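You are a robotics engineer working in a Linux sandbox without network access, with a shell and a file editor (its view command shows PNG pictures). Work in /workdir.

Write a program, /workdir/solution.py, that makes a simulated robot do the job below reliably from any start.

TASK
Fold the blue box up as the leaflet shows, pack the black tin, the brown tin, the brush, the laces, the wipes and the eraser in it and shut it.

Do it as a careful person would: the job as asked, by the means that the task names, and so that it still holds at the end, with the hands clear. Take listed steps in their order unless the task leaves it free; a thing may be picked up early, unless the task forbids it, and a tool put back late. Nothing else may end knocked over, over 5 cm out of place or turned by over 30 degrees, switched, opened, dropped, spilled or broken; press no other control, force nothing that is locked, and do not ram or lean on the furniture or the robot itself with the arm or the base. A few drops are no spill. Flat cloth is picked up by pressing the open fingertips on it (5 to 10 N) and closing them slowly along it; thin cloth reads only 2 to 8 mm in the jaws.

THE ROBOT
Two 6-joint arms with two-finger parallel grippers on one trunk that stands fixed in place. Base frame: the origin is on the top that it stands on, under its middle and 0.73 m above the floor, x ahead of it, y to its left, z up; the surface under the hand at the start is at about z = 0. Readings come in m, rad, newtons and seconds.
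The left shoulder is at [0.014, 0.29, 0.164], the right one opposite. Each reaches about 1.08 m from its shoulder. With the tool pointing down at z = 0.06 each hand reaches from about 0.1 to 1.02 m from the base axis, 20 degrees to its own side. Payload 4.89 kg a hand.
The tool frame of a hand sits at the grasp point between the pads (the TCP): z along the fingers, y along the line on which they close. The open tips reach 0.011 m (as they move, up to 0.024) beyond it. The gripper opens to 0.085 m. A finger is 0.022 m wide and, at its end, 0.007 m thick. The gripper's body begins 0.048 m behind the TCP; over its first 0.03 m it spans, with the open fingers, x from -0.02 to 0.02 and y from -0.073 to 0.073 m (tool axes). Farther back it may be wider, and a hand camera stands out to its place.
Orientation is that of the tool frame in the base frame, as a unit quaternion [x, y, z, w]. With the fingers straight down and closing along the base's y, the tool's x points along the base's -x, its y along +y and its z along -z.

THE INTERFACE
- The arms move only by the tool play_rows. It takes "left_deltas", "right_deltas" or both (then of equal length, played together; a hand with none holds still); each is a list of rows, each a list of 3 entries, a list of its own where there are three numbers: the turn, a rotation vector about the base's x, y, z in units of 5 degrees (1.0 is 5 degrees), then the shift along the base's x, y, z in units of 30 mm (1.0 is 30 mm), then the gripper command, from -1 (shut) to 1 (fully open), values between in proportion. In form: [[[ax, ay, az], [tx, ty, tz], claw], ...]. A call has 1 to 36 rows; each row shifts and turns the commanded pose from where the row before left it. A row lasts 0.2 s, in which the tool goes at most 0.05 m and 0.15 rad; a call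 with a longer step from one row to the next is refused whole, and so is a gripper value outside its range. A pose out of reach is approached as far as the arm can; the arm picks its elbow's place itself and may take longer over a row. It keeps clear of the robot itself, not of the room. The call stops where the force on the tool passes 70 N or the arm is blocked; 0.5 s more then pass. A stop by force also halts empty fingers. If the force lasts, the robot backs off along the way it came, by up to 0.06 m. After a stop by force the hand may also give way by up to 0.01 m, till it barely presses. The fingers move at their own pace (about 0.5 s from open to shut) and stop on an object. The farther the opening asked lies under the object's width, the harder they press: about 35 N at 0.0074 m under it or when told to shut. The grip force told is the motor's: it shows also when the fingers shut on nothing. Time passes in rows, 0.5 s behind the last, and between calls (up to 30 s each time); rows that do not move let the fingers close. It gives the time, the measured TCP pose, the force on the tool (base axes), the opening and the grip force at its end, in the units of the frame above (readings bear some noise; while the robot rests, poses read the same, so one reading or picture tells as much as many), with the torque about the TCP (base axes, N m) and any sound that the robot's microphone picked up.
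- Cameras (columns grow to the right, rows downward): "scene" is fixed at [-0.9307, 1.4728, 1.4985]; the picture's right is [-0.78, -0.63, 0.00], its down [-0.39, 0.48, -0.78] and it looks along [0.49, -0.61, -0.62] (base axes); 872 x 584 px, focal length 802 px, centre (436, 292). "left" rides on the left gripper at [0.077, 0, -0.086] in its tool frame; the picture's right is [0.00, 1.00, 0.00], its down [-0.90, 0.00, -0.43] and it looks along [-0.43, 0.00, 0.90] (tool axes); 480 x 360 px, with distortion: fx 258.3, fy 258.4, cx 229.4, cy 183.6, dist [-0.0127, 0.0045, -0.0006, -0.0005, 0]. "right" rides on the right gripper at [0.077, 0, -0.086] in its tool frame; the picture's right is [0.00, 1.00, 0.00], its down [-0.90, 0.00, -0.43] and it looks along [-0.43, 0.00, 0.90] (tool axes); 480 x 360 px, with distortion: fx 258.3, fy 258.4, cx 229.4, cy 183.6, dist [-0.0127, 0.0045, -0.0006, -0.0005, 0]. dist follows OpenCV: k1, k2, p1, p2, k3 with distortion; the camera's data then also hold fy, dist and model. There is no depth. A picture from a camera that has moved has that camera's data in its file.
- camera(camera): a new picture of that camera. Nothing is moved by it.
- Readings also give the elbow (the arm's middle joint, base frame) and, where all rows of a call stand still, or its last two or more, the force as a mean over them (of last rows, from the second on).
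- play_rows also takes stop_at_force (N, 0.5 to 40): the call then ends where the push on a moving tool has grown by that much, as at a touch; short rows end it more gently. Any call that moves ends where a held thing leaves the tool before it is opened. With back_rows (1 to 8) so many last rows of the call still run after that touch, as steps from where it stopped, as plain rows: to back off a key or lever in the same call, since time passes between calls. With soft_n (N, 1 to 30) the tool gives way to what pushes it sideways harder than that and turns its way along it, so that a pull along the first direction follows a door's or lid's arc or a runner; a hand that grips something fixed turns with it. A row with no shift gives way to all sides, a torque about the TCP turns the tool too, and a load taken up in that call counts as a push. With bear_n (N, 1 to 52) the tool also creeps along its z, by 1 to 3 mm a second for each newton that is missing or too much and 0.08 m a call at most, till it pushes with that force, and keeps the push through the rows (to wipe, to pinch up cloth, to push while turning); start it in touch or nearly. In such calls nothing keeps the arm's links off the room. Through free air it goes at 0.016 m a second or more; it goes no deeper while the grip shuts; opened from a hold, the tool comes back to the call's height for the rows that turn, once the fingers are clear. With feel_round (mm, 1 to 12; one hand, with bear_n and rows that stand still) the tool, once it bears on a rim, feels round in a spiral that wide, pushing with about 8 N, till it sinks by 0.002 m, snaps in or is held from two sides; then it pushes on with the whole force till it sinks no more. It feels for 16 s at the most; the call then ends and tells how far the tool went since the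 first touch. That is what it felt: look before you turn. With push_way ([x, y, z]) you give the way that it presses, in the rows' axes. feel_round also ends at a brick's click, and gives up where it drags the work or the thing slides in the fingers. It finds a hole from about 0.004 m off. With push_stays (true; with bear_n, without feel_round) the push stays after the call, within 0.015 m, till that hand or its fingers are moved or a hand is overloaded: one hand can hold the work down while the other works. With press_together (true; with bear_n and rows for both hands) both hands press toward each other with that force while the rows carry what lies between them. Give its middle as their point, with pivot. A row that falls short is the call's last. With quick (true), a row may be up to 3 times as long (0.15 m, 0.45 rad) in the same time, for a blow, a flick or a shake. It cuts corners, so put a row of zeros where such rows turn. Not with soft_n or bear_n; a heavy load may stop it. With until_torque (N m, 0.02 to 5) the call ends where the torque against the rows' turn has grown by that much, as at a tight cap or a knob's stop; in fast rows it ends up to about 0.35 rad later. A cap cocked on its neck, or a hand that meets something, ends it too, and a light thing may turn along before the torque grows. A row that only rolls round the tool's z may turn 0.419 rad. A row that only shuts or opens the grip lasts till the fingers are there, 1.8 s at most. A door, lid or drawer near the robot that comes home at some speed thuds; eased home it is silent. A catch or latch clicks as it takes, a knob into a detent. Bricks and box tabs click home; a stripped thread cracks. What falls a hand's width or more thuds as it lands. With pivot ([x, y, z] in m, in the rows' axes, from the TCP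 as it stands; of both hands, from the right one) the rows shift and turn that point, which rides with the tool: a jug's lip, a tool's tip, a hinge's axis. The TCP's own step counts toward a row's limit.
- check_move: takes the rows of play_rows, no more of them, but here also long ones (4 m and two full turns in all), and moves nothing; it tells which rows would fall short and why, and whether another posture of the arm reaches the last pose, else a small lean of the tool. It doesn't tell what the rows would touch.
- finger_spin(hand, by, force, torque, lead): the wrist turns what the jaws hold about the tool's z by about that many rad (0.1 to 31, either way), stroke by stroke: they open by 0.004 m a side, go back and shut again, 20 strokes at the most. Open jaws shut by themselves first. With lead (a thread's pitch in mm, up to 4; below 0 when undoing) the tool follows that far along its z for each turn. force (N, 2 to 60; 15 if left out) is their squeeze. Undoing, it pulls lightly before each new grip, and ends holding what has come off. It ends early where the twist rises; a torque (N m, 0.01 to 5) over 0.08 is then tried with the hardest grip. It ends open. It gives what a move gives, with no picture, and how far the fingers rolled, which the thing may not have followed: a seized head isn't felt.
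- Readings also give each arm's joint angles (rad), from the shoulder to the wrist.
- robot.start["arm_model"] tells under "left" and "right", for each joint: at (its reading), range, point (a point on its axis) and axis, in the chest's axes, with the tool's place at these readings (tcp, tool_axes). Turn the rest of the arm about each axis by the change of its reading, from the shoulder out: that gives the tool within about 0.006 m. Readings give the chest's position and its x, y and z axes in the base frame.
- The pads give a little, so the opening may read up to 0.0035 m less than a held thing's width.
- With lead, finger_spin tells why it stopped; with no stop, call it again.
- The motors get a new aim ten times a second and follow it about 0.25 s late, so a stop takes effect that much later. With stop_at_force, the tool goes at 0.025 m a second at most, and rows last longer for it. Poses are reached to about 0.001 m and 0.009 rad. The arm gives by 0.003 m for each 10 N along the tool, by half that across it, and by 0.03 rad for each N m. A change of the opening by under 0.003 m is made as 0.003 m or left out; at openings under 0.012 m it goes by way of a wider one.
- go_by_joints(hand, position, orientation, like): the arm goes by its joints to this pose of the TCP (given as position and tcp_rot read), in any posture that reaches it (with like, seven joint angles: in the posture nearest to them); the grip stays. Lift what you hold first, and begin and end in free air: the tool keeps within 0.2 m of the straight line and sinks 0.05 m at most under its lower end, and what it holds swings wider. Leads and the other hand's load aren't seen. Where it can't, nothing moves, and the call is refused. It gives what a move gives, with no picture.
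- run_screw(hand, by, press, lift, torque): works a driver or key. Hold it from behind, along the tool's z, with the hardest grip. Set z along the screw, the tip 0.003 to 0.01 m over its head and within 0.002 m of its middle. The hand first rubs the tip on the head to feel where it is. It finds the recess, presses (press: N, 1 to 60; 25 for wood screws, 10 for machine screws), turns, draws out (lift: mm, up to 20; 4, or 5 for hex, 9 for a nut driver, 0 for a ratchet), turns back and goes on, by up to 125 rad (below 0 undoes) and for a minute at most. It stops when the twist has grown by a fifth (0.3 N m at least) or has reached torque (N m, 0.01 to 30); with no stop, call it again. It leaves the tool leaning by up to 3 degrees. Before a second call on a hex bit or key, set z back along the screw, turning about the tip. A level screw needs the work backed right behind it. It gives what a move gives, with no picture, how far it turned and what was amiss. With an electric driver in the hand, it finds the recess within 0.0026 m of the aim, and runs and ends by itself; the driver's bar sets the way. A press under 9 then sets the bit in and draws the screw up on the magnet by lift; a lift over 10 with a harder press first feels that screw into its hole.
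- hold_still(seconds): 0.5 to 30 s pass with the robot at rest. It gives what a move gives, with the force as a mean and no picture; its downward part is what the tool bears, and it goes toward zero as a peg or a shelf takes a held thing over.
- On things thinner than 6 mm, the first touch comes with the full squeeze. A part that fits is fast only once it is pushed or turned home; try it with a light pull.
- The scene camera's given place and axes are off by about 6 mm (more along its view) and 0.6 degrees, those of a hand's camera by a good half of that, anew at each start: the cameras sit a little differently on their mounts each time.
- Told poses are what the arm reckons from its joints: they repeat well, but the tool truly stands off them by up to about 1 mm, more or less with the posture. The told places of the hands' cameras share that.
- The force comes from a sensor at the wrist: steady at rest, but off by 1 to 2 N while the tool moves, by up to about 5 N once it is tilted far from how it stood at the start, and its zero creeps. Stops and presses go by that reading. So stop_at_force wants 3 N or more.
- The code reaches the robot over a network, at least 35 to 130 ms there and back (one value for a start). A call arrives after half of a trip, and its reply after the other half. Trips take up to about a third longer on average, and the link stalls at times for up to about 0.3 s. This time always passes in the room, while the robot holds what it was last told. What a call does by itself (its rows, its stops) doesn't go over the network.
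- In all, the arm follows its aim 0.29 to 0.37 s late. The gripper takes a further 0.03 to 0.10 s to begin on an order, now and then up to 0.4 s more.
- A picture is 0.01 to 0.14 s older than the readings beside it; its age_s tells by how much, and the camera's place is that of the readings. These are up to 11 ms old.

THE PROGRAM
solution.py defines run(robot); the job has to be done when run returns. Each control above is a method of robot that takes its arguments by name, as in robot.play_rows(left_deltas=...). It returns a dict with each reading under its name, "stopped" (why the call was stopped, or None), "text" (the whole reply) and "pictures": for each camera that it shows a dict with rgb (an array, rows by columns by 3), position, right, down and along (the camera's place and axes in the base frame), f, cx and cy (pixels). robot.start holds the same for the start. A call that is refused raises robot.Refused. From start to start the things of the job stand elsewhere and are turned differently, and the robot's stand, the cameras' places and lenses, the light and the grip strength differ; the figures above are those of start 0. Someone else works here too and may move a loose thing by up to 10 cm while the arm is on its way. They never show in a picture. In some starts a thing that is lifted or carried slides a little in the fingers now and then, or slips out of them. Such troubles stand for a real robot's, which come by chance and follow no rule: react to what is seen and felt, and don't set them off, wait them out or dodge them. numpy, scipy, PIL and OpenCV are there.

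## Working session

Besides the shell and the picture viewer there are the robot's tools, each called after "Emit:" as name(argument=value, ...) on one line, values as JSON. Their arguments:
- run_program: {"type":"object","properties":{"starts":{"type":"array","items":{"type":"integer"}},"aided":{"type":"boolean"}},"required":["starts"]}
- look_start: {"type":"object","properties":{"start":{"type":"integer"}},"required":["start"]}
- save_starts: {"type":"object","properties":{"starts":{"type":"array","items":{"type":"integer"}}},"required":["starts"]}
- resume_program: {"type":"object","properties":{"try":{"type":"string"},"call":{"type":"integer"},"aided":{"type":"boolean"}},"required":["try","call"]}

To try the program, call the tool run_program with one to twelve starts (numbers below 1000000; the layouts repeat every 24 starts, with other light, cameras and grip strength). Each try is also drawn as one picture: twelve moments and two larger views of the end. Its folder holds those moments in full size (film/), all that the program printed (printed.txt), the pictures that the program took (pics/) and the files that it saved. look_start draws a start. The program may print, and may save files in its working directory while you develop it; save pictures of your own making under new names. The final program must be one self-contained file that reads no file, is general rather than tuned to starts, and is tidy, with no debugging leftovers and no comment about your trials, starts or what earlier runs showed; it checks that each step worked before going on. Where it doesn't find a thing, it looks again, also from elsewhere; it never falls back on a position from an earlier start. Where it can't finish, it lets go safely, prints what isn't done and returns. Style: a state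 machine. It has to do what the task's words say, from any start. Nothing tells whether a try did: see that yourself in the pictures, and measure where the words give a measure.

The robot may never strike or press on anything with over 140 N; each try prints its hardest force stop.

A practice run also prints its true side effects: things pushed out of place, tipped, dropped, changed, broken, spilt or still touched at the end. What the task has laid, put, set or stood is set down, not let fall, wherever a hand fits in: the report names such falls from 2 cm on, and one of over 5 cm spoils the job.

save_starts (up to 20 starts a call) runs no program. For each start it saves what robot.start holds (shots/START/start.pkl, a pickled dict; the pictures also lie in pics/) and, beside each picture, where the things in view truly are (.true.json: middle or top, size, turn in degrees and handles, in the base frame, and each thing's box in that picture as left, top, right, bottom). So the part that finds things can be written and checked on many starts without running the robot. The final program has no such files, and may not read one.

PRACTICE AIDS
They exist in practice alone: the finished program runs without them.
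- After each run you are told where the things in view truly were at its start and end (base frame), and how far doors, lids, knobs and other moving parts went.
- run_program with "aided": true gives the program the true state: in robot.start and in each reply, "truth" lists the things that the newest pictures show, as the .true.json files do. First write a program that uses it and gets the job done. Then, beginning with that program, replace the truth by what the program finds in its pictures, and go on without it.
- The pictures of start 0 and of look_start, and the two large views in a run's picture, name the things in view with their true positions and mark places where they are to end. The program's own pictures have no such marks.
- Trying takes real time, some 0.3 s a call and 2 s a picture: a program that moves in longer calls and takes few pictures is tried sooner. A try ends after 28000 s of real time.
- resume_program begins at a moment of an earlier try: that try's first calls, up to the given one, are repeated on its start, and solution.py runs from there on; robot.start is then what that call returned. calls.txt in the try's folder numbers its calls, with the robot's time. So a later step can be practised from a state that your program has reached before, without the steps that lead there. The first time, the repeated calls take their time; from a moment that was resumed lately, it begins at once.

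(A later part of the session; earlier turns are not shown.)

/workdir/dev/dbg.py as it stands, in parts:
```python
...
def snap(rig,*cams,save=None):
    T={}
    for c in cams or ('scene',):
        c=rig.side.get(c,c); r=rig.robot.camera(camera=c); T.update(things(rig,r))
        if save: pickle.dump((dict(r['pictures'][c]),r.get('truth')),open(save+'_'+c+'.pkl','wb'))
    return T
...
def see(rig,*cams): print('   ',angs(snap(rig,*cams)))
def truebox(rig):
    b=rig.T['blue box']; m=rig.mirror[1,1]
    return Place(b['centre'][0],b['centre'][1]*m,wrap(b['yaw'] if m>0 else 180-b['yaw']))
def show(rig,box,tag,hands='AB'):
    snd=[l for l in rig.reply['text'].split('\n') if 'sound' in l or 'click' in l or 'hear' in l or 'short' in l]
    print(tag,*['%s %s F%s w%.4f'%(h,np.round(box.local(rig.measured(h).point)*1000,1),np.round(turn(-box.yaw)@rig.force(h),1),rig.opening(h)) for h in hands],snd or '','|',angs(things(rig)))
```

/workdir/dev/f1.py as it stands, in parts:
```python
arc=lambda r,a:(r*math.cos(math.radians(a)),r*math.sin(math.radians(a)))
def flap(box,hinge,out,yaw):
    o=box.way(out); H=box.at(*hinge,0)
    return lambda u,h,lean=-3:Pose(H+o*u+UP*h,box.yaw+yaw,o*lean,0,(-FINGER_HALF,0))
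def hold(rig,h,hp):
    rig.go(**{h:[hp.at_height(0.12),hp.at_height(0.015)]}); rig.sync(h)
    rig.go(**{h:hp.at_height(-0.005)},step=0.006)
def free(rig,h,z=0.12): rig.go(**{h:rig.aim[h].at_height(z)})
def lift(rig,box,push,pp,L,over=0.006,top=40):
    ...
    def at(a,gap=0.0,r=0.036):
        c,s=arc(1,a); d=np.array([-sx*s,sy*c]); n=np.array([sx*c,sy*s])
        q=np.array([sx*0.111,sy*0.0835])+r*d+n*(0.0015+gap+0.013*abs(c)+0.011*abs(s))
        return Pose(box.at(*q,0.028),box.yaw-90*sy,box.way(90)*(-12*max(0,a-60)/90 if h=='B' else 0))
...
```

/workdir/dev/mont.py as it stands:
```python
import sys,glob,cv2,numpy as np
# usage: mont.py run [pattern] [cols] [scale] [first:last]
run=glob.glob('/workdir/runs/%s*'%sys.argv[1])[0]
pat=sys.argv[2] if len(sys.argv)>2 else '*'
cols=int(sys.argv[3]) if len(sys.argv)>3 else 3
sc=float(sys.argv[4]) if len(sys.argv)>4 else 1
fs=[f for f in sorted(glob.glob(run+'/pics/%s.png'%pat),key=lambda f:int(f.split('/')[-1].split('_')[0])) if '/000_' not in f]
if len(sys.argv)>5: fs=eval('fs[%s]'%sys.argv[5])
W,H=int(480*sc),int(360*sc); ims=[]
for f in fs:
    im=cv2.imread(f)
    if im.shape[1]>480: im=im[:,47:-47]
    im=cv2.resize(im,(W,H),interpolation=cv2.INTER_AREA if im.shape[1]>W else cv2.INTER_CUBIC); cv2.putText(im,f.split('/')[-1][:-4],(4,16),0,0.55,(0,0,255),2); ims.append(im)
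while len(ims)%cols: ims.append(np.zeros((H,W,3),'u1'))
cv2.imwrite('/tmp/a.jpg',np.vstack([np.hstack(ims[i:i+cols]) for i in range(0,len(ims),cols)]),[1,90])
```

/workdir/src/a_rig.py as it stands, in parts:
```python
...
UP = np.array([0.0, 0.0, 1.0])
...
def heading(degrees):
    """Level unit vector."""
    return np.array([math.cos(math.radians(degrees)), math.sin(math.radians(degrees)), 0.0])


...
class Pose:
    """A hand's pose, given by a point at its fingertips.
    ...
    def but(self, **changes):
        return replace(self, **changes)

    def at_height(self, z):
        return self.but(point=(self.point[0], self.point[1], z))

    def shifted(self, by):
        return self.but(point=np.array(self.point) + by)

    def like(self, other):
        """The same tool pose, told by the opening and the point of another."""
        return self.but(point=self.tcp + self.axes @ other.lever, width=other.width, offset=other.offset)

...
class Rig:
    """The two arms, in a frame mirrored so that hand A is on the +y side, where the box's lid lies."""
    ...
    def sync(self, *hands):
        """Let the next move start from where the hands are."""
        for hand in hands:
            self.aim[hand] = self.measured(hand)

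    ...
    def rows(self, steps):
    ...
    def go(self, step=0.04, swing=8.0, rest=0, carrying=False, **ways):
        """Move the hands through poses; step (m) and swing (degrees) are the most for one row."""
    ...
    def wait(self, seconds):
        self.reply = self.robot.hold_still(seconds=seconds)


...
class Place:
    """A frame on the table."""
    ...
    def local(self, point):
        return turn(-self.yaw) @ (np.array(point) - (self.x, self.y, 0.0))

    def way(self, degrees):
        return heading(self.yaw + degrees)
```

Emit:
resume_program(try="031_start1", call=149, aided=true)

```text
start 1: the program ran to its end; ended at 315 s after 19 calls; force stops 0; side effects: none; picture: runs/032_start1/film.png
truly, at the start (base frame, m): blue box middle [0.233, -0.122, 0.002], turned -172.0 degrees; black tin middle [0.279, 0.171, 0.011], turned -30.0 degrees; blue box inside top [0.233, -0.124, 0.003], turned -172.0 degrees; brown tin middle [0.19, 0.247, 0.011], turned 170.0 degrees; brush middle [0.269, 0.328, 0.012], turned 156.0 degrees; laces middle [0.019, 0.128, 0.009], turned 82.0 degrees; wipes middle [0.153, 0.163, 0.01], turned -164.0 degrees; eraser middle [0.381, 0.14, 0.009], turned -50.0 degrees; blue box left front ear middle [0.349, 0.007, 0.002], turned to -0.0 degrees (shut 90.0, open 0.0); blue box left side middle [0.365, -0.104, 0.002], turned to 0.0 degrees (shut 90.0, open 0.0); blue box left back ear middle [0.38, -0.216, 0.002], turned to 0.0 degrees (shut 90.0, open 0.0); blue box front wall middle [0.218, -0.01, 0.002], turned to -0.0 degrees (shut 90.0, open 0.0); blue box wall top middle [0.214, 0.02, 0.002], turned to -0.0 degrees (shut 90.0, open 0.0); blue box inner wall middle [0.21, 0.049,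 0.002], turned to -0.0 degrees (shut 90.0, open 0.0); blue box back wall middle [0.248, -0.234, 0.002], turned to -0.0 degrees (shut 90.0, open 0.0)
truly, at the end (base frame, m): blue box middle [0.253, -0.08, 0.002], turned -179.0 degrees; black tin middle [0.279, 0.171, 0.011], turned -30.0 degrees; blue box inside top [0.253, -0.081, 0.003], turned -179.0 degrees; brown tin middle [0.19, 0.247, 0.011], turned 170.0 degrees; brush middle [0.269, 0.328, 0.012], turned 156.0 degrees; laces middle [0.019, 0.128, 0.009], turned 82.0 degrees; wipes middle [0.153, 0.163, 0.01], turned -164.0 degrees; eraser middle [0.381, 0.14, 0.009], turned -50.0 degrees; blue box wall top middle [0.251, 0.004, 0.055], turned to 78.8 degrees (shut 90.0, open 0.0); blue box left front ear middle [0.329, 0.005, 0.029], turned to 89.6 degrees (shut 90.0, open 0.0); blue box inner wall middle [0.252, 0.0, 0.03], turned to 100.3 degrees (shut 90.0, open 0.0); blue box front wall middle [0.251, 0.007, 0.028], turned to 89.6 degrees (shut 90.0, open 0.0); blue box left side middle [0.36, -0.078, 0.028], turned to 88.8 degrees (shut 90.0, open 0.0); blue box right front ear middle [0.174, 0.003, 0.029], turned to 89.6 degrees (shut 90.0, open 0.0); blue box right side middle [0.146, -0.081, 0.028], turned to 88.8 degrees (shut 90.0, open 0.0); blue box left back ear middle [0.331, -0.163, 0.029], turned to 87.5 degrees (shut 90.0, open 0.0)
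truly, parts that move: blue box left front ear turns from 90 (shut) to 0 (open) degrees: -0 at the start, -0 to 91.2 on the way, 89.6 at the end; blue box left side turns from 90 (shut) to 0 (open) degrees: 0 at the start, 0 to 88.8 on the way, 88.8 at the end; blue box left back ear turns from 90 (shut) to 0 (open) degrees: 0 at the start, 0 to 87.7 on the way, 87.5 at the end; blue box front wall turns from 90 (shut) to 0 (open) degrees: -0 at the start, -0 to 90.6 on the way, 89.6 at the end; blue box wall top turns from 90 (shut) to 0 (open) degrees: -0 at the start, -0 to 79.7 on the way, 78.8 at the end; blue box inner wall turns from 90 (shut) to 0 (open) degrees: -0 at the start, -0 to 121.9 on the way, 100.3 at the end; blue box back wall turns from 90 (shut) to 0 (open) degrees: -0 at the start, -0 to 0.2 on the way, 0.2 at the end; blue box right back ear turns from 90 (shut) to 0 (open) degrees: 88.6 at the start, 88.3 to 88.6 on the way, 88.3 at the end
90.5 IW:119.8 LBE:87.7 LS:87.8 RBE:88.5 RFE:90 RS:87.8 WT:59.6
      chain [-86.   54.5] [-80.  58.] [-79.9   8. ] dir 270
0.012 B [  0.3 -82.7  22.3] F[-2.7 -3.3 27.5] w0.0092  | box [0.254, -0.08, 0.002] -179.0 0 FW:90.5 IW:119.2 LBE:87.6 LS:87.9 RBE:88.5 RFE:90 RS:87.9 WT:60.3
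      chain [-86.   54.5] [-79.9  57.9] [-79.9   7.9] dir 270
0.007 B [  0.6 -82.8  17.1] F[-1.7 -7.1 27.8] w0.0092  | box [0.254, -0.08, 0.002] -179.0 0 FW:90.5 IW:118.9 LBE:87.6 LS:87.9 RBE:88.5 RFE:90 RS:87.9 WT:60.6
      chain [-86.   54.5] [-79.9  57.9] [-79.9   7.9] dir 270
loose B [ -0.5 -82.3  20.2] F[-0.4  0.4  0.2] w0.0111  | box [0.252, -0.079, 0.006] -179.0 1 FW:90.4 IW:120.3 LBE:87.6 LS:87.8 RBE:88.4 RFE:90 RS:87.7 WT:56.5
      chain [-86.1  54.5] [-80.3  58.3] [-77.8   8.4] dir 267
0.058 A [ 74.8 -84.8  60.7] F[-6.  -5.3 24.8] w0.0000 B [ -0.5 -82.3  19.8] F[-0.3  0.4 -1.2] w0.0100  | box [0.252, -0.08, 0.006] -179.0 2 FW:90.5 IW:114.8 LBE:87.5 LS:88.1 RBE:88.4 RFE:90 RS:88.1 WT:64
      chain [-86.   54.5] [-79.7  57.5] [-79.1   7.5] dir 269
0.054 A [ 74.4 -84.9  60.1] F[-11.   -3.2  37.1] w0.0000 B [ -0.3 -82.3  19.9] F[-0.4  0.7 -0.9] w0.0100  | box [0.252, -0.08, 0.004] -179.0 1 FW:90.5 IW:111.1 LBE:87.5 LS:88.2 RBE:88.4 RFE:90 RS:88.2 WT:68
      chain [-86.   54.5] [-79.5  57.1] [-79.2   7.1] dir 270
0.05 A [ 73.7 -84.6  59.5] F[-14.4  -1.8  45.3] w0.0000 B [ -0.4 -82.3  19.9] F[-0.5  0.4 -0.9] w0.0096  | box [0.252, -0.08, 0.002] -179.0 0 FW:90.5 IW:105.5 LBE:87.5 LS:88.5 RBE:88.4 RFE:90 RS:88.5 WT:74
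      chain [-86.   54.5] [-79.3  56.4] [-79.3   6.4] dir 270
0.046 A [ 74.4 -85.2  59.1] F[-8.9 -0.3 41.7] w0.0000 B [ -0.1 -82.4  20.1] F[0.6 0.3 0.9] w0.0100  | box [0.253, -0.08, 0.002] -179.0 0 FW:90 IW:100.1 LBE:87.5 LS:88.8 RBE:88.3 RFE:89.6 RS:88.8 WT:79.4
      chain [-86.5  54.5] [-79.6  55.8] [-79.2   5.8] dir 270
0.042 A [ 74.7 -85.4  58.8] F[-11.4   0.2  52.9] w0.0000 B [  0.1 -82.5  20. ] F[ 1.2 -0.1  0.7] w0.0100  | box [0.253, -0.08, 0.002] -179.0 1 FW:90.1 IW:100.1 LBE:87.5 LS:88.8 RBE:88.3 RFE:89.7 RS:88.8 WT:79.7
      chain [-86.4  54.5] [-79.5  55.7] [-79.4   5.7] dir 270
off A [ 74.2 -82.2 118. ] F[-0.5  0.5  0.3] w0.0000 B [ -0.5 -82.4  20. ] F[-0.5  0.5  1.3] w0.0100  | box [0.253, -0.08, 0.002] -179.0 0 FW:89.6 IW:100.1 LBE:87.5 LS:88.8 RBE:88.3 RFE:89.6 RS:88.8 WT:79.4
      chain [-86.9  54.5] [-80.   55.8] [-79.2   5.8] dir 269
    box [0.253, -0.08, 0.002] -179.0 0 FW:89.6 IW:100.3 LBE:87.5 LS:88.8 RBE:88.3 RFE:89.6 RS:88.8 WT:78.8
```

```bash
cd /workdir; head -4 runs/032_start1/printed.txt; python3 dev/mont.py 032 '*' 2 1.5 '-2:'; tail -22 runs/032_start1/calls.txt | tr '\n' ';'
```

```text
A up A [ -0.7  49.7 109.6] F[ 0.2  0.1 -0.2] w0.0329 B [  0.1 -82.8  25.3] F[ 0.6 -1.6  7.6] w0.0092  | box [0.253, -0.079, 0.002] -179.0 0 FW:90.5 IW:120.5 LBE:87.7 LS:87.8 RBE:88.5 RFE:90 RS:87.8 WT:58.9
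0.017 B [  0.1 -82.7  25.3] F[-4.7 -4.6 22.4] w0.0092  | box [0.253, -0.079, 0.002] -179.0 0 FW:90.5 IW:119.8 LBE:87.7 LS:87.8 RBE:88.5 RFE:90 RS:87.8 WT:59.6
      chain [-86.   54.5] [-80.  58.] [-79.9   8. ] dir 270
0.012 B [  0.3 -82.7  22.3] F[-2.7 -3.3 27.5] w0.0092  | box [0.254, -0.08, 0.002] -179.0 0 FW:90.5 IW:119.2 LBE:87.6 LS:87.9 RBE:88.5 RFE:90 RS:87.9 WT:60.3
147 286.0 s play_rows;148 286.1 s camera;149 286.2 s camera;150 286.3 s camera;151 288.2 s play_rows;152 289.9 s play_rows;153 291.5 s play_rows;154 293.2 s play_rows;155 295.0 s play_rows;156 296.9 s play_rows;157 301.3 s play_rows;158 302.8 s play_rows;159 304.3 s play_rows;160 305.8 s play_rows;161 307.4 s play_rows;162 309.1 s play_rows;163 310.5 s play_rows;164 311.6 s play_rows;165 313.1 s play_rows;166 314.4 s play_rows;167 314.4 s camera;168 314.6 s camera;
```

View /tmp/a.jpg

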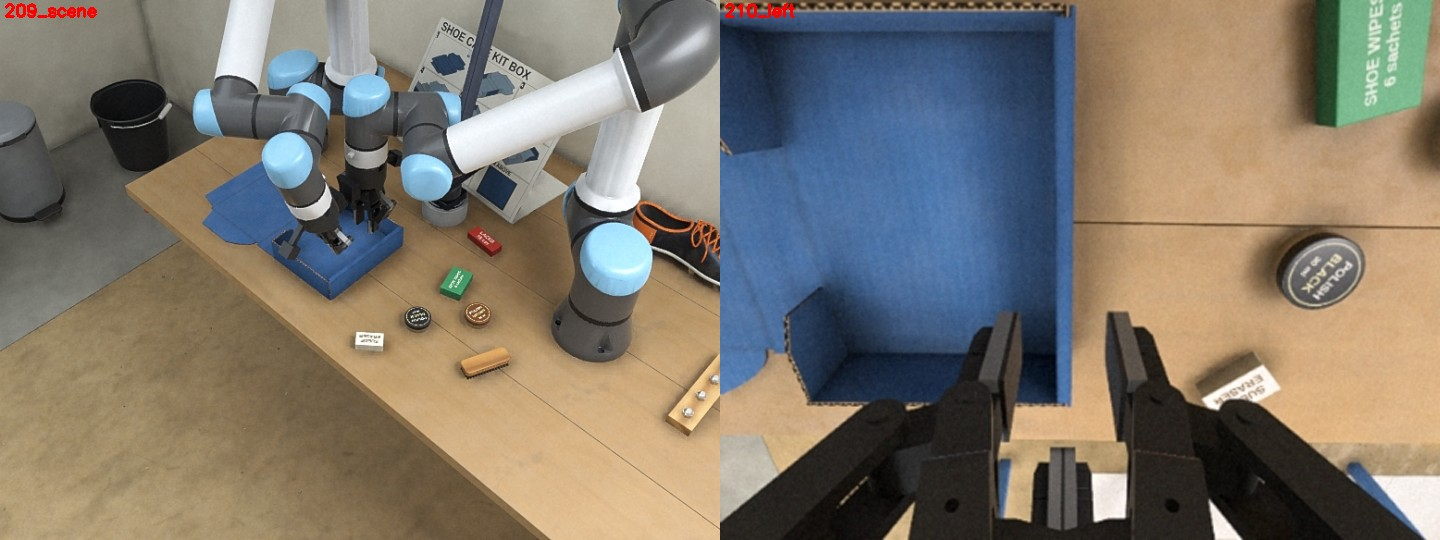

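```bash
cd /workdir; cat > dev/e29.py <<'EOF'
def run(robot):
    rig=Rig(robot,True); snap(rig); box=truebox(rig)
    p=lambda z,x=0.075,y=-0.083:Pose(box.at(x,y,z),box.yaw-180,box.way(0)*20,0)
    rig.aim['A']=p(0.05)
    rig.go(A=p(0.046),step=0.003,rest=2); print(rig.reply['text']); print([k for k in rig.reply])
    rig.go(A=p(0.12))
    rig.go(B=rig.aim['B'].like(rig.aim['B'].but(width=0.03)),rest=2); rig.go(B=[rig.aim['B'].at_height(0.13),Pose((0.25,-0.25,0.15),90)])
    for x in (-0.06,0.0):
        q=lambda z:Pose(box.at(x,-0.076,z),box.yaw-180,(0,0,0),0)
        rig.go(A=[q(0.1),q(0.065)]); rig.sync('A')
        for z in (0.05,0.044,0.04):
            rig.go(A=q(z),step=0.003,rest=2); show(rig,box,z,'A')
        rig.go(A=q(0.1)); show(rig,box,'off','')
EOF
cat src/a_rig.py dev/dbg.py dev/f1.py dev/e29.py > solution.py
```

```text
(no output)
```

Emit:
resume_program(try="032_start1", call=160, aided=true)

```text
start 1: the program ran to its end; ended at 329 s after 15 calls; force stops 0; side effects: none; picture: runs/033_start1/film.png
truly, at the start (base frame, m): blue box middle [0.233, -0.122, 0.002], turned -172.0 degrees; black tin middle [0.279, 0.171, 0.011], turned -30.0 degrees; blue box inside top [0.233, -0.124, 0.003], turned -172.0 degrees; brown tin middle [0.19, 0.247, 0.011], turned 170.0 degrees; brush middle [0.269, 0.328, 0.012], turned 156.0 degrees; laces middle [0.019, 0.128, 0.009], turned 82.0 degrees; wipes middle [0.153, 0.163, 0.01], turned -164.0 degrees; eraser middle [0.381, 0.14, 0.009], turned -50.0 degrees; blue box left front ear middle [0.349, 0.007, 0.002], turned to -0.0 degrees (shut 90.0, open 0.0); blue box left side middle [0.365, -0.104, 0.002], turned to 0.0 degrees (shut 90.0, open 0.0); blue box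 left back ear middle [0.38, -0.216, 0.002], turned to 0.0 degrees (shut 90.0, open 0.0); blue box front wall middle [0.218, -0.01, 0.002], turned to -0.0 degrees (shut 90.0, open 0.0); blue box wall top middle [0.214, 0.02, 0.002], turned to -0.0 degrees (shut 90.0, open 0.0); blue box inner wall middle [0.21, 0.049, 0.002], turned to -0.0 degrees (shut 90.0, open 0.0); blue box back wall middle [0.248, -0.234, 0.002], turned to -0.0 degrees (shut 90.0, open 0.0)
truly, at the end (base frame, m): blue box middle [0.252, -0.076, 0.002], turned -179.0 degrees; black tin middle [0.279, 0.171, 0.011], turned -30.0 degrees; blue box inside top [0.252, -0.077, 0.003], turned -179.0 degrees; brown tin middle [0.19, 0.247, 0.011], turned 170.0 degrees; brush middle [0.269, 0.328, 0.012], turned 156.0 degrees; laces middle [0.019, 0.128, 0.009], turned 82.0 degrees; wipes middle [0.153, 0.163, 0.01], turned -164.0 degrees; eraser middle [0.381, 0.14, 0.009], turned -50.0 degrees; blue box wall top middle [0.251, 0.008, 0.055], turned to 82.8 degrees (shut 90.0, open 0.0); blue box inner wall middle [0.251, 0.004, 0.029], turned to 96.3 degrees (shut 90.0, open 0.0); blue box front wall middle [0.251, 0.011, 0.028], turned to 89.5 degrees (shut 90.0, open 0.0); blue box right side middle [0.145, -0.077, 0.028], turned to 88.8 degrees (shut 90.0, open 0.0); blue box left side middle [0.359, -0.075, 0.028], turned to 88.8 degrees (shut 90.0, open 0.0); blue box right back ear middle [0.175, -0.161, 0.029], turned to 88.3 degrees (shut 90.0, open 0.0); blue box left back ear middle [0.331, -0.159, 0.029], turned to 87.5 degrees (shut 90.0, open 0.0); blue box back wall middle [0.253, -0.189, 0.002], turned to -0.1 degrees (shut 90.0, open 0.0)
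truly, parts that move: blue box left front ear turns from 90 (shut) to 0 (open) degrees: -0 at the start, -0 to -0 on the way, -0 at the end; blue box left side turns from 90 (shut) to 0 (open) degrees: 0 at the start, 0 to 88.8 on the way, 88.8 at the end; blue box left back ear turns from 90 (shut) to 0 (open) degrees: 0 at the start, 0 to 87.7 on the way, 87.5 at the end; blue box front wall turns from 90 (shut) to 0 (open) degrees: -0 at the start, -0 to 90.5 on the way, 89.5 at the end; blue box wall top turns from 90 (shut) to 0 (open) degrees: -0 at the start, -0 to 82.8 on the way, 82.8 at the end; blue box inner wall turns from 90 (shut) to 0 (open) degrees: -0 at the start, -0 to 121.5 on the way, 96.3 at the end; blue box back wall turns from 90 (shut) to 0 (open) degrees: -0 at the start, -1.6 to 0.3 on the way, -0.1 at the end; blue box right back ear turns from 90 (shut) to 0 (open) degrees: 88.6 at the start, 88.3 to 88.6 on the way, 88.3 at the end
eft_position: [0.2523, 0.0038, 0.0441]
left_tcp_rot: [-0.007, 1.0, -0.001, 0.001]
left_contact_force: [0.3, 0.1, -0.5]
left_mean force: [0.21, 0.01, -0.65]
left_ft_torque: [0.06, -0.09, 0.01]
left_grip_width: 0.0096
left_grip_force: 1.1
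left_joint angles: [0.841, 0.19, 0.0, 2.234, 2.428, 1.571, 0.857]
left_elbow: [0.1079, 0.3549, 0.5811]
right_position: [0.3349, 0.007, 0.0815]
right_tcp_rot: [0.984, 0.012, -0.176, -0.001]
right_contact_force: [-14.6, 0.4, 54.8]
right_mean force: [-14.84, 0.57, 54.88]
right_ft_torque: [-0.01, 0.1, 0.0]
right_grip_width: 0.0
right_grip_force: 16.9
right_joint angles: [0.63, 0.311, 0.0, 1.894, 1.913, 1.367, -2.564]
right_elbow: [0.1611, -0.338, 0.5692]
right joints allow a turn about the tool's z of: [5.585, -0.349]
chest position: [-0.0001, -0.0001, 0.1641]
chest axes: [[1.0, 0.0, 0.0006], [0.0, 1.0, 0.0], [-0.0006, 0.0, 1.0]]
heard: click, click
['stopped', 'text', 't', 'left_position', 'left_tcp_rot', 'left_contact_force', 'left_mean force', 'left_ft_torque', 'left_grip_width', 'left_grip_force', 'left_joint angles', 'left_elbow', 'right_position', 'right_tcp_rot', 'right_contact_force', 'right_mean force', 'right_ft_torque', 'right_grip_width', 'right_grip_force', 'right_joint angles', 'right_elbow', "right joints allow a turn about the tool's z of", 'chest position', 'chest axes', 'heard', 'truth', 'pictures']
0.05 A [-59.1 -76.4  51.3] F[-0.2 -0.   0.5] w0.0000  | box [0.252, -0.077, 0.002] -179.0 0 FW:89.6 IW:100 LBE:87.5 LS:88.8 RBE:88.3 RS:88.8 WT:79.1
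0.044 A [-59.1 -77.   51.1] F[-1.2  2.8 17.7] w0.0000  | box [0.252, -0.077, 0.002] -179.0 1 BW:-1 FW:89.6 IW:100 LBE:87.5 LS:88.8 RBE:88.3 RS:88.8 WT:79.1
0.04 A [-59.1 -77.6  51. ] F[-2.3  3.5 25.5] w0.0000  | box [0.252, -0.077, 0.003] -179.0 1 BW:-1.6 FW:89.6 IW:99.7 LBE:87.5 LS:88.8 RBE:88.3 RS:88.8 WT:79.4
off  | box [0.252, -0.077, 0.002] -179.0 0 FW:89.6 IW:99.6 LBE:87.5 LS:88.8 RBE:88.3 RS:88.8 WT:79.5
0.05 A [ -0.7 -77.1  51.3] F[-0.1  1.2  3.4] w0.0000  | box [0.252, -0.076, 0.002] -179.0 0 FW:89.6 IW:99.6 LBE:87.5 LS:88.8 RBE:88.3 RS:88.8 WT:79.5
0.044 A [ -0.4 -77.8  51.2] F[-2.5  2.7 18.6] w0.0000  | box [0.252, -0.076, 0.003] -179.0 1 BW:-1.3 FW:89.6 IW:99.6 LBE:87.5 LS:88.8 RBE:88.3 RS:88.8 WT:79.5
0.04 A [ -0.3 -77.9  50.7] F[-6.4  2.8 28.6] w0.0000  | box [0.252, -0.076, 0.003] -179.0 1 BW:-1.3 FW:89.5 IW:96.4 LBE:87.5 LS:88.8 RBE:88.3 RS:88.8 WT:82.7
off  | box [0.252, -0.076, 0.002] -179.0 0 FW:89.5 IW:96.3 LBE:87.5 LS:88.8 RBE:88.3 RS:88.8 WT:82.8
```

```bash
cd /workdir; tail -2 runs/033_start1/calls.txt; cat > dev/e30.py <<'EOF'
def crease2(rig,box,push,pp,L,top):
    P=lambda p,**k:rig.go(**{push:p},**k)
    P([pp(arc(L,a)[0]+0.0015,max(0.005,arc(L,a)[1]-0.014),0) for a in range(20,81,10)],step=0.01)
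    way=[pp(arc(L-0.012,a)[0]+arc(0.0015,a)[1],arc(L-0.012,a)[1]-arc(0.0015,a)[0]+0.0015,0) for a in np.linspace(90,top,7)]
    P(way,step=0.01); show(rig,box,'top'); rig.wait(8)
    P(way[::-1]+[pp(0.025,L-0.01,0),pp(0.025,0.12,0)],step=0.02); show(rig,box,'done','')
def run(robot):
    rig=Rig(robot,True); snap(rig); box=truebox(rig)
    rig.go(A=[rig.aim['A'].at_height(0.13),Pose((0.27,0.17,0.13),-90)])
    p=Pose(box.at(0,-0.083,0.03),box.yaw,width=0.04)
    rig.go(B=[p.at_height(0.13),p.at_height(0.07)]); rig.sync('B'); rig.go(B=p,step=0.015); rig.go(B=rig.aim['B'].like(p.but(width=0)),rest=2)
    goal=Place(0.25,-0.03,0); q=rig.aim['B']
    rig.go(B=q.but(point=goal.at(*box.local(q.point)),yaw=0),step=0.015); rig.go(B=rig.aim['B'].like(p),rest=1); rig.go(B=rig.aim['B'].at_height(0.13))
    snap(rig); box=truebox(rig); print(box)
    # far wing: pusher A, holder B
    rig.go(A=Pose(box.at(0.16,0.22,0.13),-180))
    hold(rig,'B',Pose(box.at(-0.04,0.19,0),box.yaw,box.way(0)*-10,0.06)); see(rig)
    pp=flap(box,(0.1016,0.235),0,-180)
    lift(rig,box,'A',pp,0.0444); crease2(rig,box,'A',pp,0.0444,160); free(rig,'B'); see(rig)
    # near wing: pusher A, holder B
    rig.go(B=Pose(box.at(0.05,0.05,0.13),90)); rig.go(A=Pose(box.at(-0.12,0.21,0.13),0)); rig.go(B=Pose(box.at(0.04,0.19,0.13),180))
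    hold(rig,'B',Pose(box.at(0.04,0.19,0),box.yaw+180,box.way(0)*10,0.06)); see(rig)
    pp=flap(box,(-0.1016,0.205),180,0)
    lift(rig,box,'A',pp,0.0444); crease2(rig,box,'A',pp,0.0444,160); free(rig,'B'); see(rig)
EOF
cat src/a_rig.py dev/dbg.py dev/f1.py dev/e30.py > solution.py
```

```text
174 328.0 s play_rows
175 329.1 s play_rows
```

Emit:
resume_program(try="033_start1", call=175, aided=true)

```text
start 1: the program ran to its end; ended at 426 s after 45 calls; force stops 0; side effects: none; picture: runs/034_start1/film.png
truly, at the start (base frame, m): blue box middle [0.233, -0.122, 0.002], turned -172.0 degrees; black tin middle [0.279, 0.171, 0.011], turned -30.0 degrees; blue box inside top [0.233, -0.124, 0.003], turned -172.0 degrees; brown tin middle [0.19, 0.247, 0.011], turned 170.0 degrees; brush middle [0.269, 0.328, 0.012], turned 156.0 degrees; laces middle [0.019, 0.128, 0.009], turned 82.0 degrees; wipes middle [0.153, 0.163, 0.01], turned -164.0 degrees; eraser middle [0.381, 0.14, 0.009], turned -50.0 degrees; blue box left front ear middle [0.349, 0.007, 0.002], turned to -0.0 degrees (shut 90.0, open 0.0); blue box left side middle [0.365, -0.104, 0.002], turned to 0.0 degrees (shut 90.0, open 0.0); blue box left back ear middle [0.38, -0.216, 0.002], turned to 0.0 degrees (shut 90.0, open 0.0); blue box front wall middle [0.218, -0.01, 0.002], turned to -0.0 degrees (shut 90.0, open 0.0); blue box wall top middle [0.214, 0.02, 0.002], turned to -0.0 degrees (shut 90.0, open 0.0); blue box inner wall middle [0.21, 0.049, 0.002], turned to -0.0 degrees (shut 90.0, open 0.0); blue box back wall middle [0.248, -0.234, 0.002], turned to -0.0 degrees (shut 90.0, open 0.0)
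truly, at the end (base frame, m): blue box middle [0.253, 0.029, 0.002], turned 180.0 degrees; black tin middle [0.279, 0.171, 0.011], turned -30.0 degrees; blue box inside top [0.253, 0.028, 0.003], turned 180.0 degrees; brown tin middle [0.19, 0.247, 0.011], turned 170.0 degrees; brush middle [0.269, 0.328, 0.012], turned 156.0 degrees; laces middle [0.019, 0.128, 0.009], turned 82.0 degrees; wipes middle [0.153, 0.163, 0.01], turned -164.0 degrees; eraser middle [0.381, 0.14, 0.009], turned -50.0 degrees; blue box right lid wing middle [0.15, -0.195, 0.022], turned to 89.5 degrees (shut 90.0, open 0.0); blue box left lid wing middle [0.353, -0.196, 0.022], turned to 92.1 degrees (shut 90.0, open 0.0); blue box lid middle [0.252, -0.192, 0.002], turned to 0.0 degrees (shut 90.0, open 0.0); blue box left back ear middle [0.33, -0.055, 0.029], turned to 87.4 degrees (shut 90.0, open 0.0); blue box back wall middle [0.253, -0.084, 0.002], turned to -0.0 degrees (shut 90.0, open 0.0); blue box right back ear middle [0.175, -0.055, 0.029], turned to 88.2 degrees (shut 90.0, open 0.0); blue box lid flap middle [0.252, -0.295, 0.002], turned to 0.1 degrees (shut 90.0, open 0.0); blue box left side middle [0.36, 0.029, 0.028], turned to 88.7 degrees (shut 90.0, open 0.0)
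truly, parts that move: blue box left front ear turns from 90 (shut) to 0 (open) degrees: -0 at the start, -0 to 90 on the way, 89.6 at the end; blue box left side turns from 90 (shut) to 0 (open) degrees: 0 at the start, 0 to 88.8 on the way, 88.7 at the end; blue box left back ear turns from 90 (shut) to 0 (open) degrees: 0 at the start, 0 to 87.5 on the way, 87.4 at the end; blue box front wall turns from 90 (shut) to 0 (open) degrees: -0 at the start, -0 to 90.5 on the way, 89.5 at the end; blue box wall top turns from 90 (shut) to 0 (open) degrees: -0 at the start, -0 to 82.8 on the way, 81.1 at the end; blue box inner wall turns from 90 (shut) to 0 (open) degrees: -0 at the start, -0 to 105.5 on the way, 98 at the end; blue box back wall turns from 90 (shut) to 0 (open) degrees: -0 at the start, -1.6 to -0 on the way, -0 at the end; blue box right side turns from 90 (shut) to 0 (open) degrees: 88.5 at the start, 88.5 to 88.8 on the way, 88.8 at the end
Place(x=0.25, y=np.float64(-0.031), yaw=0.0)
    box [0.25, 0.031, 0.002] 180.0 0 LBE:87.5 LW:1 RBE:88.3 RS:88.8
down A [152.3 234.7   0.1] F[-0.8  0.6  3.3] w0.0000 B [-40.1 191.1   3.3] F[-1.6 -2.8 17.7] w0.0622  | box [0.25, 0.031, 0.002] 180.0 0 LBE:87.5 LW:1 RBE:88.3 RS:88.8
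press A [146.  235.1  -0. ] F[13.4  1.3  4.7] w0.0000 B [-40.8 191.1   3.3] F[-3.4 -2.1 17.7] w0.0622  | box [0.25, 0.031, 0.002] 180.0 0 LBE:87.5 LW:0.9 RBE:88.3 RS:88.8
lift A [136.1 235.9  25.5] F[12.4  2.1  1.6] w0.0000 B [-42.1 190.9   3.4] F[-6.4 -0.9 17.9] w0.0614  | box [0.249, 0.03, 0.002] 179.0 0 LBE:87.5 LW:35.5 RBE:88.3 RS:88.8
rest A [152.4 235.    4.5] F[-0.1 -0.3 -0.3] w0.0000  | box [0.249, 0.03, 0.002] 179.0 0 LBE:87.5 LW:15.1 RBE:88.3 RS:88.8
top A [ 73.4 234.6  15.4] F[1.4 0.1 4.2] w0.0000 B [-42.1 190.8   3.4] F[-6.3 -0.9 18.1] w0.0614  | box [0.249, 0.03, 0.002] 179.0 0 LBE:87.5 LW:154.4 RBE:88.3 RS:88.8
done  | box [0.249, 0.03, 0.002] 179.0 0 LBE:87.5 LW:92.1 RBE:88.2 RS:88.8
    box [0.249, 0.03, 0.002] 179.0 0 LBE:87.5 LW:92.1 RBE:88.2 RS:88.8
    box [0.249, 0.03, 0.002] 179.0 0 LBE:87.5 LW:92.1 LS:88.8 RBE:88.2
down A [-151.6  204.8    1.1] F[0.  0.4 0.4] w0.0000 B [ 40.8 190.3   3. ] F[-1.4 -1.4 19.7] w0.0625  | box [0.249, 0.03, 0.002] 179.0 0 LBE:87.5 LW:92.1 LS:88.8 RBE:88.2
press A [-145.3  205.7    0.5] F[-19.1   2.3   7.9] w0.0000 B [ 44.4 190.7   2.7] F[ 8.2 -2.5 17.2] w0.0625  | box [0.253, 0.03, 0.002] 180.0 0 LBE:87.5 LW:92.1 LS:88.8 RBE:88.2
lift A [-136.   206.5   26.2] F[-15.2   5.2   4.2] w0.0000 B [ 44.6 190.9   2.6] F[ 8.7 -2.1 16.8] w0.0625  | box [0.254, 0.03, 0.002] 180.0 0 LBE:87.4 LW:92.1 LS:88.8 RBE:88.2 RW:35.1
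rest A [-151.7  205.2    6.9] F[0.3 0.9 0. ] w0.0000  | box [0.254, 0.029, 0.002] 180.0 0 LBE:87.4 LW:92.1 LS:88.8 RBE:88.2 RW:14.7
top A [-71.4 205.   17.6] F[-0.2 -0.8  4. ] w0.0000 B [ 44.4 191.1   2.4] F[ 8.  -1.5 17.2] w0.0629  | box [0.255, 0.029, 0.002] 180.0 0 LBE:87.4 LW:92.1 LS:88.8 RBE:88.2 RW:150.4
done  | box [0.255, 0.029, 0.002] 180.0 0 LBE:87.4 LW:92.1 LS:88.7 RBE:88.2 RW:89.5
    box [0.253, 0.029, 0.002] 180.0 0 LBE:87.4 LW:92.1 LS:88.7 RBE:88.2 RW:89.5
```

```bash
cd /workdir; tail -1 runs/034_start1/calls.txt; sed -n '1,6p' dev/e30.py | head -5 >> dev/f1.py; tail -6 dev/f1.py; cat > dev/e31.py <<'EOF'
def run(robot):
    rig=Rig(robot,True); snap(rig); box=truebox(rig)
    rig.go(B=Pose(box.at(0.0,0.05,0.13),90)); rig.go(A=Pose(box.at(0.04,0.33,0.13),-90))
    hp=Pose(box.at(0.0,0.175,0),box.yaw+90,box.way(90)*-10,0.06)
    hold(rig,'B',hp); rig.go(B=hp.at_height(-0.008)); see(rig)
    pp=flap(box,(0.03,0.303),90,-90)
    lift(rig,box,'A',pp,0.046); crease2(rig,box,'A',pp,0.046,160); free(rig,'B'); see(rig)
    # hold the box, lift the lid by its flap
    p=Pose(box.at(0,-0.083,0.03),box.yaw,width=0.04)
    rig.go(B=[p.at_height(0.13),p.at_height(0.07)]); rig.sync('B'); rig.go(B=p,step=0.015); rig.go(B=rig.aim['B'].like(p.but(width=0)),rest=2)
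    rig.go(B=rig.aim['B'].shifted((0,0,-0.002)))
    def g(a,w=0,lean=None):
        c,s=arc(1,a); L=0.2165; d=0.026
        return Pose(box.at(0.03,0.0865+L*c-d*s,0.0015+L*s+d*c),box.yaw,box.way(90)*-min(a,45),w)
    rig.go(A=[g(0,0.04).at_height(0.13),g(0,0.04).at_height(0.06)]); rig.sync('A'); rig.go(A=g(0,0.04),step=0.015); rig.go(A=rig.aim['A'].like(g(0)),rest=2); show(rig,box,'pinch')
    for lo in (5,25,45,65):
        rig.go(A=[g(a) for a in range(lo,lo+16,5)],step=0.02); snap(rig); show(rig,box,lo+15)
    rig.wait(6); show(rig,box,'dwell')
    see(rig,'scene')
EOF
cat src/a_rig.py dev/dbg.py dev/f1.py dev/e31.py > solution.py
```

```text
220 426.4 s camera
    see(rig,'scene','B','A')
def crease2(rig,box,push,pp,L,top):
    P=lambda p,**k:rig.go(**{push:p},**k)
    P([pp(arc(L,a)[0]+0.0015,max(0.005,arc(L,a)[1]-0.014),0) for a in range(20,81,10)],step=0.01)
    way=[pp(arc(L-0.012,a)[0]+arc(0.0015,a)[1],arc(L-0.012,a)[1]-arc(0.0015,a)[0]+0.0015,0) for a in np.linspace(90,top,7)]
    P(way,step=0.01); show(rig,box,'top'); rig.wait(8)
```

```bash
cd /workdir; sed -n 6p dev/e30.py >> dev/f1.py; cat src/a_rig.py dev/dbg.py dev/f1.py dev/e31.py > solution.py; python3 -m py_compile solution.py
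```

```text
(no output)
```

Emit:
resume_program(try="034_start1", call=220, aided=true)

```text
start 1: the program ran to its end; ended at 494 s after 37 calls; force stops 0; side effects: kit box front is still touched; kit box inner is still touched; picture: runs/035_start1/film.png
truly, at the start (base frame, m): blue box middle [0.233, -0.122, 0.002], turned -172.0 degrees; black tin middle [0.279, 0.171, 0.011], turned -30.0 degrees; blue box inside top [0.233, -0.124, 0.003], turned -172.0 degrees; brown tin middle [0.19, 0.247, 0.011], turned 170.0 degrees; brush middle [0.269, 0.328, 0.012], turned 156.0 degrees; laces middle [0.019, 0.128, 0.009], turned 82.0 degrees; wipes middle [0.153, 0.163, 0.01], turned -164.0 degrees; eraser middle [0.381, 0.14, 0.009], turned -50.0 degrees; blue box left front ear middle [0.349, 0.007, 0.002], turned to -0.0 degrees (shut 90.0, open 0.0); blue box left side middle [0.365, -0.104, 0.002], turned to 0.0 degrees (shut 90.0, open 0.0); blue box left back ear middle [0.38, -0.216, 0.002], turned to 0.0 degrees (shut 90.0, open 0.0); blue box front wall middle [0.218, -0.01, 0.002], turned to -0.0 degrees (shut 90.0, open 0.0); blue box wall top middle [0.214, 0.02, 0.002], turned to -0.0 degrees (shut 90.0, open 0.0); blue box inner wall middle [0.21, 0.049, 0.002], turned to -0.0 degrees (shut 90.0, open 0.0); blue box back wall middle [0.248, -0.234, 0.002], turned to -0.0 degrees (shut 90.0, open 0.0)
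truly, at the end (base frame, m): blue box middle [0.253, 0.028, 0.002], turned 180.0 degrees; black tin middle [0.279, 0.171, 0.011], turned -30.0 degrees; blue box inside top [0.253, 0.027, 0.003], turned 180.0 degrees; brown tin middle [0.19, 0.247, 0.011], turned 170.0 degrees; brush middle [0.269, 0.328, 0.012], turned 156.0 degrees; laces middle [0.019, 0.128, 0.009], turned 82.0 degrees; wipes middle [0.153, 0.163, 0.01], turned -164.0 degrees; eraser middle [0.381, 0.14, 0.009], turned -50.0 degrees; blue box wall top middle [0.254, 0.112, 0.055], turned to 80.7 degrees (shut 90.0, open 0.0); blue box front wall middle [0.254, 0.115, 0.028], turned to 89.8 degrees (shut 90.0, open 0.0); blue box left side middle [0.36, 0.028, 0.028], turned to 88.8 degrees (shut 90.0, open 0.0); blue box right side middle [0.146, 0.029, 0.028], turned to 88.8 degrees (shut 90.0, open 0.0); blue box right back ear middle [0.175, -0.055, 0.029], turned to 88.1 degrees (shut 90.0, open 0.0); blue box left back ear middle [0.331, -0.057, 0.029], turned to 87.3 degrees (shut 90.0, open 0.0); blue box back wall middle [0.253, -0.085, 0.002], turned to 0.0 degrees (shut 90.0, open 0.0); blue box left lid wing middle [0.354, -0.197, 0.022], turned to 92.0 degrees (shut 90.0, open 0.0)
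truly, parts that move: blue box left front ear turns from 90 (shut) to 0 (open) degrees: -0 at the start, -0 to -0 on the way, -0 at the end; blue box left side turns from 90 (shut) to 0 (open) degrees: 0 at the start, 0 to 88.8 on the way, 88.8 at the end; blue box left back ear turns from 90 (shut) to 0 (open) degrees: 0 at the start, 0 to 87.5 on the way, 87.3 at the end; blue box front wall turns from 90 (shut) to 0 (open) degrees: -0 at the start, -0 to 89.8 on the way, 89.8 at the end; blue box wall top turns from 90 (shut) to 0 (open) degrees: -0 at the start, -0 to 82.8 on the way, 80.7 at the end; blue box inner wall turns from 90 (shut) to 0 (open) degrees: -0 at the start, -0 to 99.7 on the way, 99.7 at the end; blue box back wall turns from 90 (shut) to 0 (open) degrees: -0 at the start, -0.3 to -0 on the way, 0 at the end; blue box right side turns from 90 (shut) to 0 (open) degrees: 88.8 at the start, 88.7 to 88.8 on the way, 88.8 at the end
 0.3 -0.3] w0.0000 B [  1.1 175.8   2.9] F[-2.4 -1.5 24. ] w0.0633 ["right hand out of reach, approached as far as the arm can: row 1 (row 1: the arm would meet the robot's body; short by 0.004 m and 0.0 rad)"] | box [0.253, 0.029, 0.002] 180.0 0 LBE:87.4 LW:92.1 LS:88.7 RBE:88.2 RS:88.7
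press A [ 30.  342.9  11.2] F[-0.4  1.  -0.9] w0.0000 B [  1.1 175.8   2.9] F[-2.5 -1.5 24. ] w0.0633  | box [0.253, 0.029, 0.002] 180.0 0 LBE:87.4 LW:92.1 LS:88.7 RBE:88.2 RS:88.7
lift A [ 29.9 333.6  38.6] F[-0.2  0.7 -0.5] w0.0000 B [  1.1 175.8   2.9] F[-2.4 -1.6 24.1] w0.0633  | box [0.253, 0.029, 0.002] 180.0 0 LBE:87.4 LW:92.1 LS:88.7 RBE:88.2 RS:88.7
rest A [ 30.  355.   17.9] F[-0.2  0.7  0. ] w0.0000  | box [0.253, 0.029, 0.002] 180.0 0 LBE:87.4 LW:92.1 LS:88.7 RBE:88.2 RS:88.7
top A [ 30.2 272.   27.5] F[ 0.4  0.3 -0.1] w0.0000 B [  1.2 175.9   2.8] F[-3.  -1.5 24.5] w0.0633  | box [0.253, 0.029, 0.002] 180.0 0 LBE:87.4 LW:92.1 LS:88.7 RBE:88.2 RS:88.7
done  | box [0.253, 0.029, 0.002] 180.0 0 LBE:87.4 LW:92 LS:88.7 RBE:88.2 RS:88.7
    box [0.253, 0.029, 0.002] 180.0 0 LBE:87.4 LW:92 LS:88.7 RBE:88.2 RW:89.5
pinch A [ 29.9 303.1  26.3] F[ 0.   0.  -0.5] w0.0000 B [  0.5 -82.7  29. ] F[-1.4 -1.   9.5] w0.0096  | box [0.253, 0.028, 0.002] 180.0 0 FW:89.7 IW:99.6 LW:92 LS:88.8 RS:88.8 WT:80.8
20 A [ 30.2 281.1  99.6] F[-0.5  0.1 -0.9] w0.0000 B [  0.5 -82.7  29. ] F[-1.9 -1.  10.5] w0.0096  | box [0.253, 0.028, 0.002] 180.0 0 FW:89.7 IW:99.6 LW:92 LS:88.8 RS:88.8 WT:80.8
40 A [ 30.4 235.1 160.6] F[-0.5  1.2 -0.9] w0.0000 B [  0.5 -82.7  29. ] F[-1.4  1.   5.3] w0.0096  | box [0.253, 0.028, 0.002] 180.0 0 FW:89.8 IW:99.6 LW:92 LS:88.8 RBE:88.1 RS:88.8 WT:80.8
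60 A [ 29.7 171.9 201.9] F[-1.5  1.5 -0.9] w0.0000 B [  0.5 -82.7  29. ] F[-2.  -1.1 10.3] w0.0096  | box [0.253, 0.028, 0.002] 180.0 0 FW:89.8 IW:99.6 LBE:87.3 LS:88.8 RBE:88.1 RS:88.8 WT:80.8
80 A [ 30.4 131.  214.4] F[-0.4  1.3 -1.6] w0.0000 B [  0.5 -82.7  28.9] F[-2.  -1.1 10.3] w0.0096 ['right hand out of reach, approached as far as the arm can: row 3 (row 3: the arm would meet the other arm; short by 0.014 m and 0.0 rad)'] | box [0.253, 0.028, 0.002] 180.0 0 FW:89.8 IW:99.6 LBE:87.3 LS:88.8 RBE:88.1 RS:88.8 WT:80.8
dwell A [ 30.4 131.2 214.4] F[ 0.   1.4 -1.4] w0.0000 B [  0.5 -82.7  28.8] F[-1.9 -0.8  9.9] w0.0096  | box [0.253, 0.028, 0.002] 180.0 0 FW:89.8 IW:99.7 LBE:87.3 LS:88.8 RBE:88.1 RS:88.8 WT:80.7
    box [0.253, 0.028, 0.002] 180.0 0 FW:89.8 IW:99.7 LBE:87.3 LS:88.8 RBE:88.1 RS:88.8 WT:80.7
```

```bash
cd /workdir; cat > dev/e32.py <<'EOF'
def run(robot):
    rig=Rig(robot,True)
    rig.go(B=Pose((0.35,-0.3,0.2),0),A=Pose((0.35,0.25,0.2),-90))
    base=np.array([0.06,0.42,0])
    for z,lean in ((0,0),(0,5),(0,12),(0.03,0),(0.12,0)):
      out=[]
      for az in (-20,-60,-90):
        for yaw in (0,-90,-160):
            rs=np.arange(0.30,0.139,-0.005)
            st=[{'A':Pose(base+heading(az)*r+UP*z,yaw,heading(az)*lean,0)} for r in rs]
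            t=robot.check_move(**rig.rows([{'A':st[0]['A'].at_height(0.2)}]+st))['text']
            m=re.search(r'row (\d+)',t)
            out.append('%.3f'%rs[int(m.group(1))-2] if m else 'ok')
      print(z,lean,out)
    print(t)
EOF
cat src/a_rig.py dev/dbg.py dev/f1.py dev/e32.py > solution.py; python3 -m py_compile solution.py
```

```text
(no output)
```

Emit:
resume_program(try="034_start1", call=220, aided=true)

```text
start 1: the program ran to its end; ended at 436 s after 46 calls; force stops 0; side effects: none; picture: runs/036_start1/film.png
truly, at the start (base frame, m): blue box middle [0.233, -0.122, 0.002], turned -172.0 degrees; black tin middle [0.279, 0.171, 0.011], turned -30.0 degrees; blue box inside top [0.233, -0.124, 0.003], turned -172.0 degrees; brown tin middle [0.19, 0.247, 0.011], turned 170.0 degrees; brush middle [0.269, 0.328, 0.012], turned 156.0 degrees; laces middle [0.019, 0.128, 0.009], turned 82.0 degrees; wipes middle [0.153, 0.163, 0.01], turned -164.0 degrees; eraser middle [0.381, 0.14, 0.009], turned -50.0 degrees; blue box left front ear middle [0.349, 0.007, 0.002], turned to -0.0 degrees (shut 90.0, open 0.0); blue box left side middle [0.365, -0.104, 0.002], turned to 0.0 degrees (shut 90.0, open 0.0); blue box left back ear middle [0.38, -0.216, 0.002], turned to 0.0 degrees (shut 90.0, open 0.0); blue box front wall middle [0.218, -0.01, 0.002], turned to -0.0 degrees (shut 90.0, open 0.0); blue box wall top middle [0.214, 0.02, 0.002], turned to -0.0 degrees (shut 90.0, open 0.0); blue box inner wall middle [0.21, 0.049, 0.002], turned to -0.0 degrees (shut 90.0, open 0.0); blue box back wall middle [0.248, -0.234, 0.002], turned to -0.0 degrees (shut 90.0, open 0.0)
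truly, at the end (base frame, m): blue box middle [0.253, 0.029, 0.002], turned 180.0 degrees; black tin middle [0.279, 0.171, 0.011], turned -30.0 degrees; blue box inside top [0.253, 0.028, 0.003], turned 180.0 degrees; brown tin middle [0.19, 0.247, 0.011], turned 170.0 degrees; brush middle [0.269, 0.328, 0.012], turned 156.0 degrees; laces middle [0.019, 0.128, 0.009], turned 82.0 degrees; eraser middle [0.381, 0.14, 0.009], turned -50.0 degrees; blue box left lid wing middle [0.353, -0.196, 0.022], turned to 92.1 degrees (shut 90.0, open 0.0); blue box lid flap middle [0.252, -0.295, 0.002], turned to 0.1 degrees (shut 90.0, open 0.0); blue box lid middle [0.252, -0.192, 0.002], turned to 0.0 degrees (shut 90.0, open 0.0); blue box wall top middle [0.253, 0.113, 0.055], turned to 81.0 degrees (shut 90.0, open 0.0); blue box left front ear middle [0.331, 0.112, 0.029], turned to 89.6 degrees (shut 90.0, open 0.0); blue box left back ear middle [0.33, -0.055, 0.029], turned to 87.4 degrees (shut 90.0, open 0.0); blue box front wall middle [0.253, 0.116, 0.028], turned to 89.5 degrees (shut 90.0, open 0.0); blue box right lid wing middle [0.15, -0.195, 0.022], turned to 89.5 degrees (shut 90.0, open 0.0); blue box inner wall middle [0.253, 0.109, 0.03], turned to 98.1 degrees (shut 90.0, open 0.0)
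truly, parts that move: blue box left front ear turns from 90 (shut) to 0 (open) degrees: -0 at the start, -0 to 89.6 on the way, 89.6 at the end; blue box left side turns from 90 (shut) to 0 (open) degrees: 0 at the start, 0 to 88.7 on the way, 88.7 at the end; blue box left back ear turns from 90 (shut) to 0 (open) degrees: 0 at the start, 0 to 87.4 on the way, 87.4 at the end; blue box front wall turns from 90 (shut) to 0 (open) degrees: -0 at the start, -0 to 89.5 on the way, 89.5 at the end; blue box wall top turns from 90 (shut) to 0 (open) degrees: -0 at the start, -0 to 81 on the way, 81 at the end; blue box inner wall turns from 90 (shut) to 0 (open) degrees: -0 at the start, -0 to 98.1 on the way, 98.1 at the end; blue box back wall turns from 90 (shut) to 0 (open) degrees: -0 at the start, -0 to -0 on the way, -0 at the end; blue box right lid wing turns from 90 (shut) to 0 (open) degrees: 89.5 at the start, 89.5 to 89.5 on the way, 89.5 at the end
0 0 ['0.250', '0.245', '0.245', '0.250', '0.245', '0.245', '0.250', '0.250', '0.245']
0 5 ['0.220', '0.220', '0.220', '0.220', '0.220', '0.220', '0.220', '0.220', '0.220']
0 12 ['0.180', '0.180', '0.180', '0.180', '0.180', '0.180', '0.180', '0.180', '0.180']
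0.03 0 ['0.225', '0.220', '0.220', '0.220', '0.220', '0.220', '0.220', '0.220', '0.220']
0.12 0 ['0.185', '0.185', '0.220', '0.190', '0.190', '0.170', '0.175', '0.180', '0.185']
right hand would fall short: row 25, 26, 27, 28, 29, 30, 31, 32, 33, 34 (row 25: the arm would meet the robot's body; short by 0.007 m and 0.0 rad; no clear posture reaches the last pose from here; it does with the tool turned by [-0.244, -0.105, 0.0] rad about the base axes)
```

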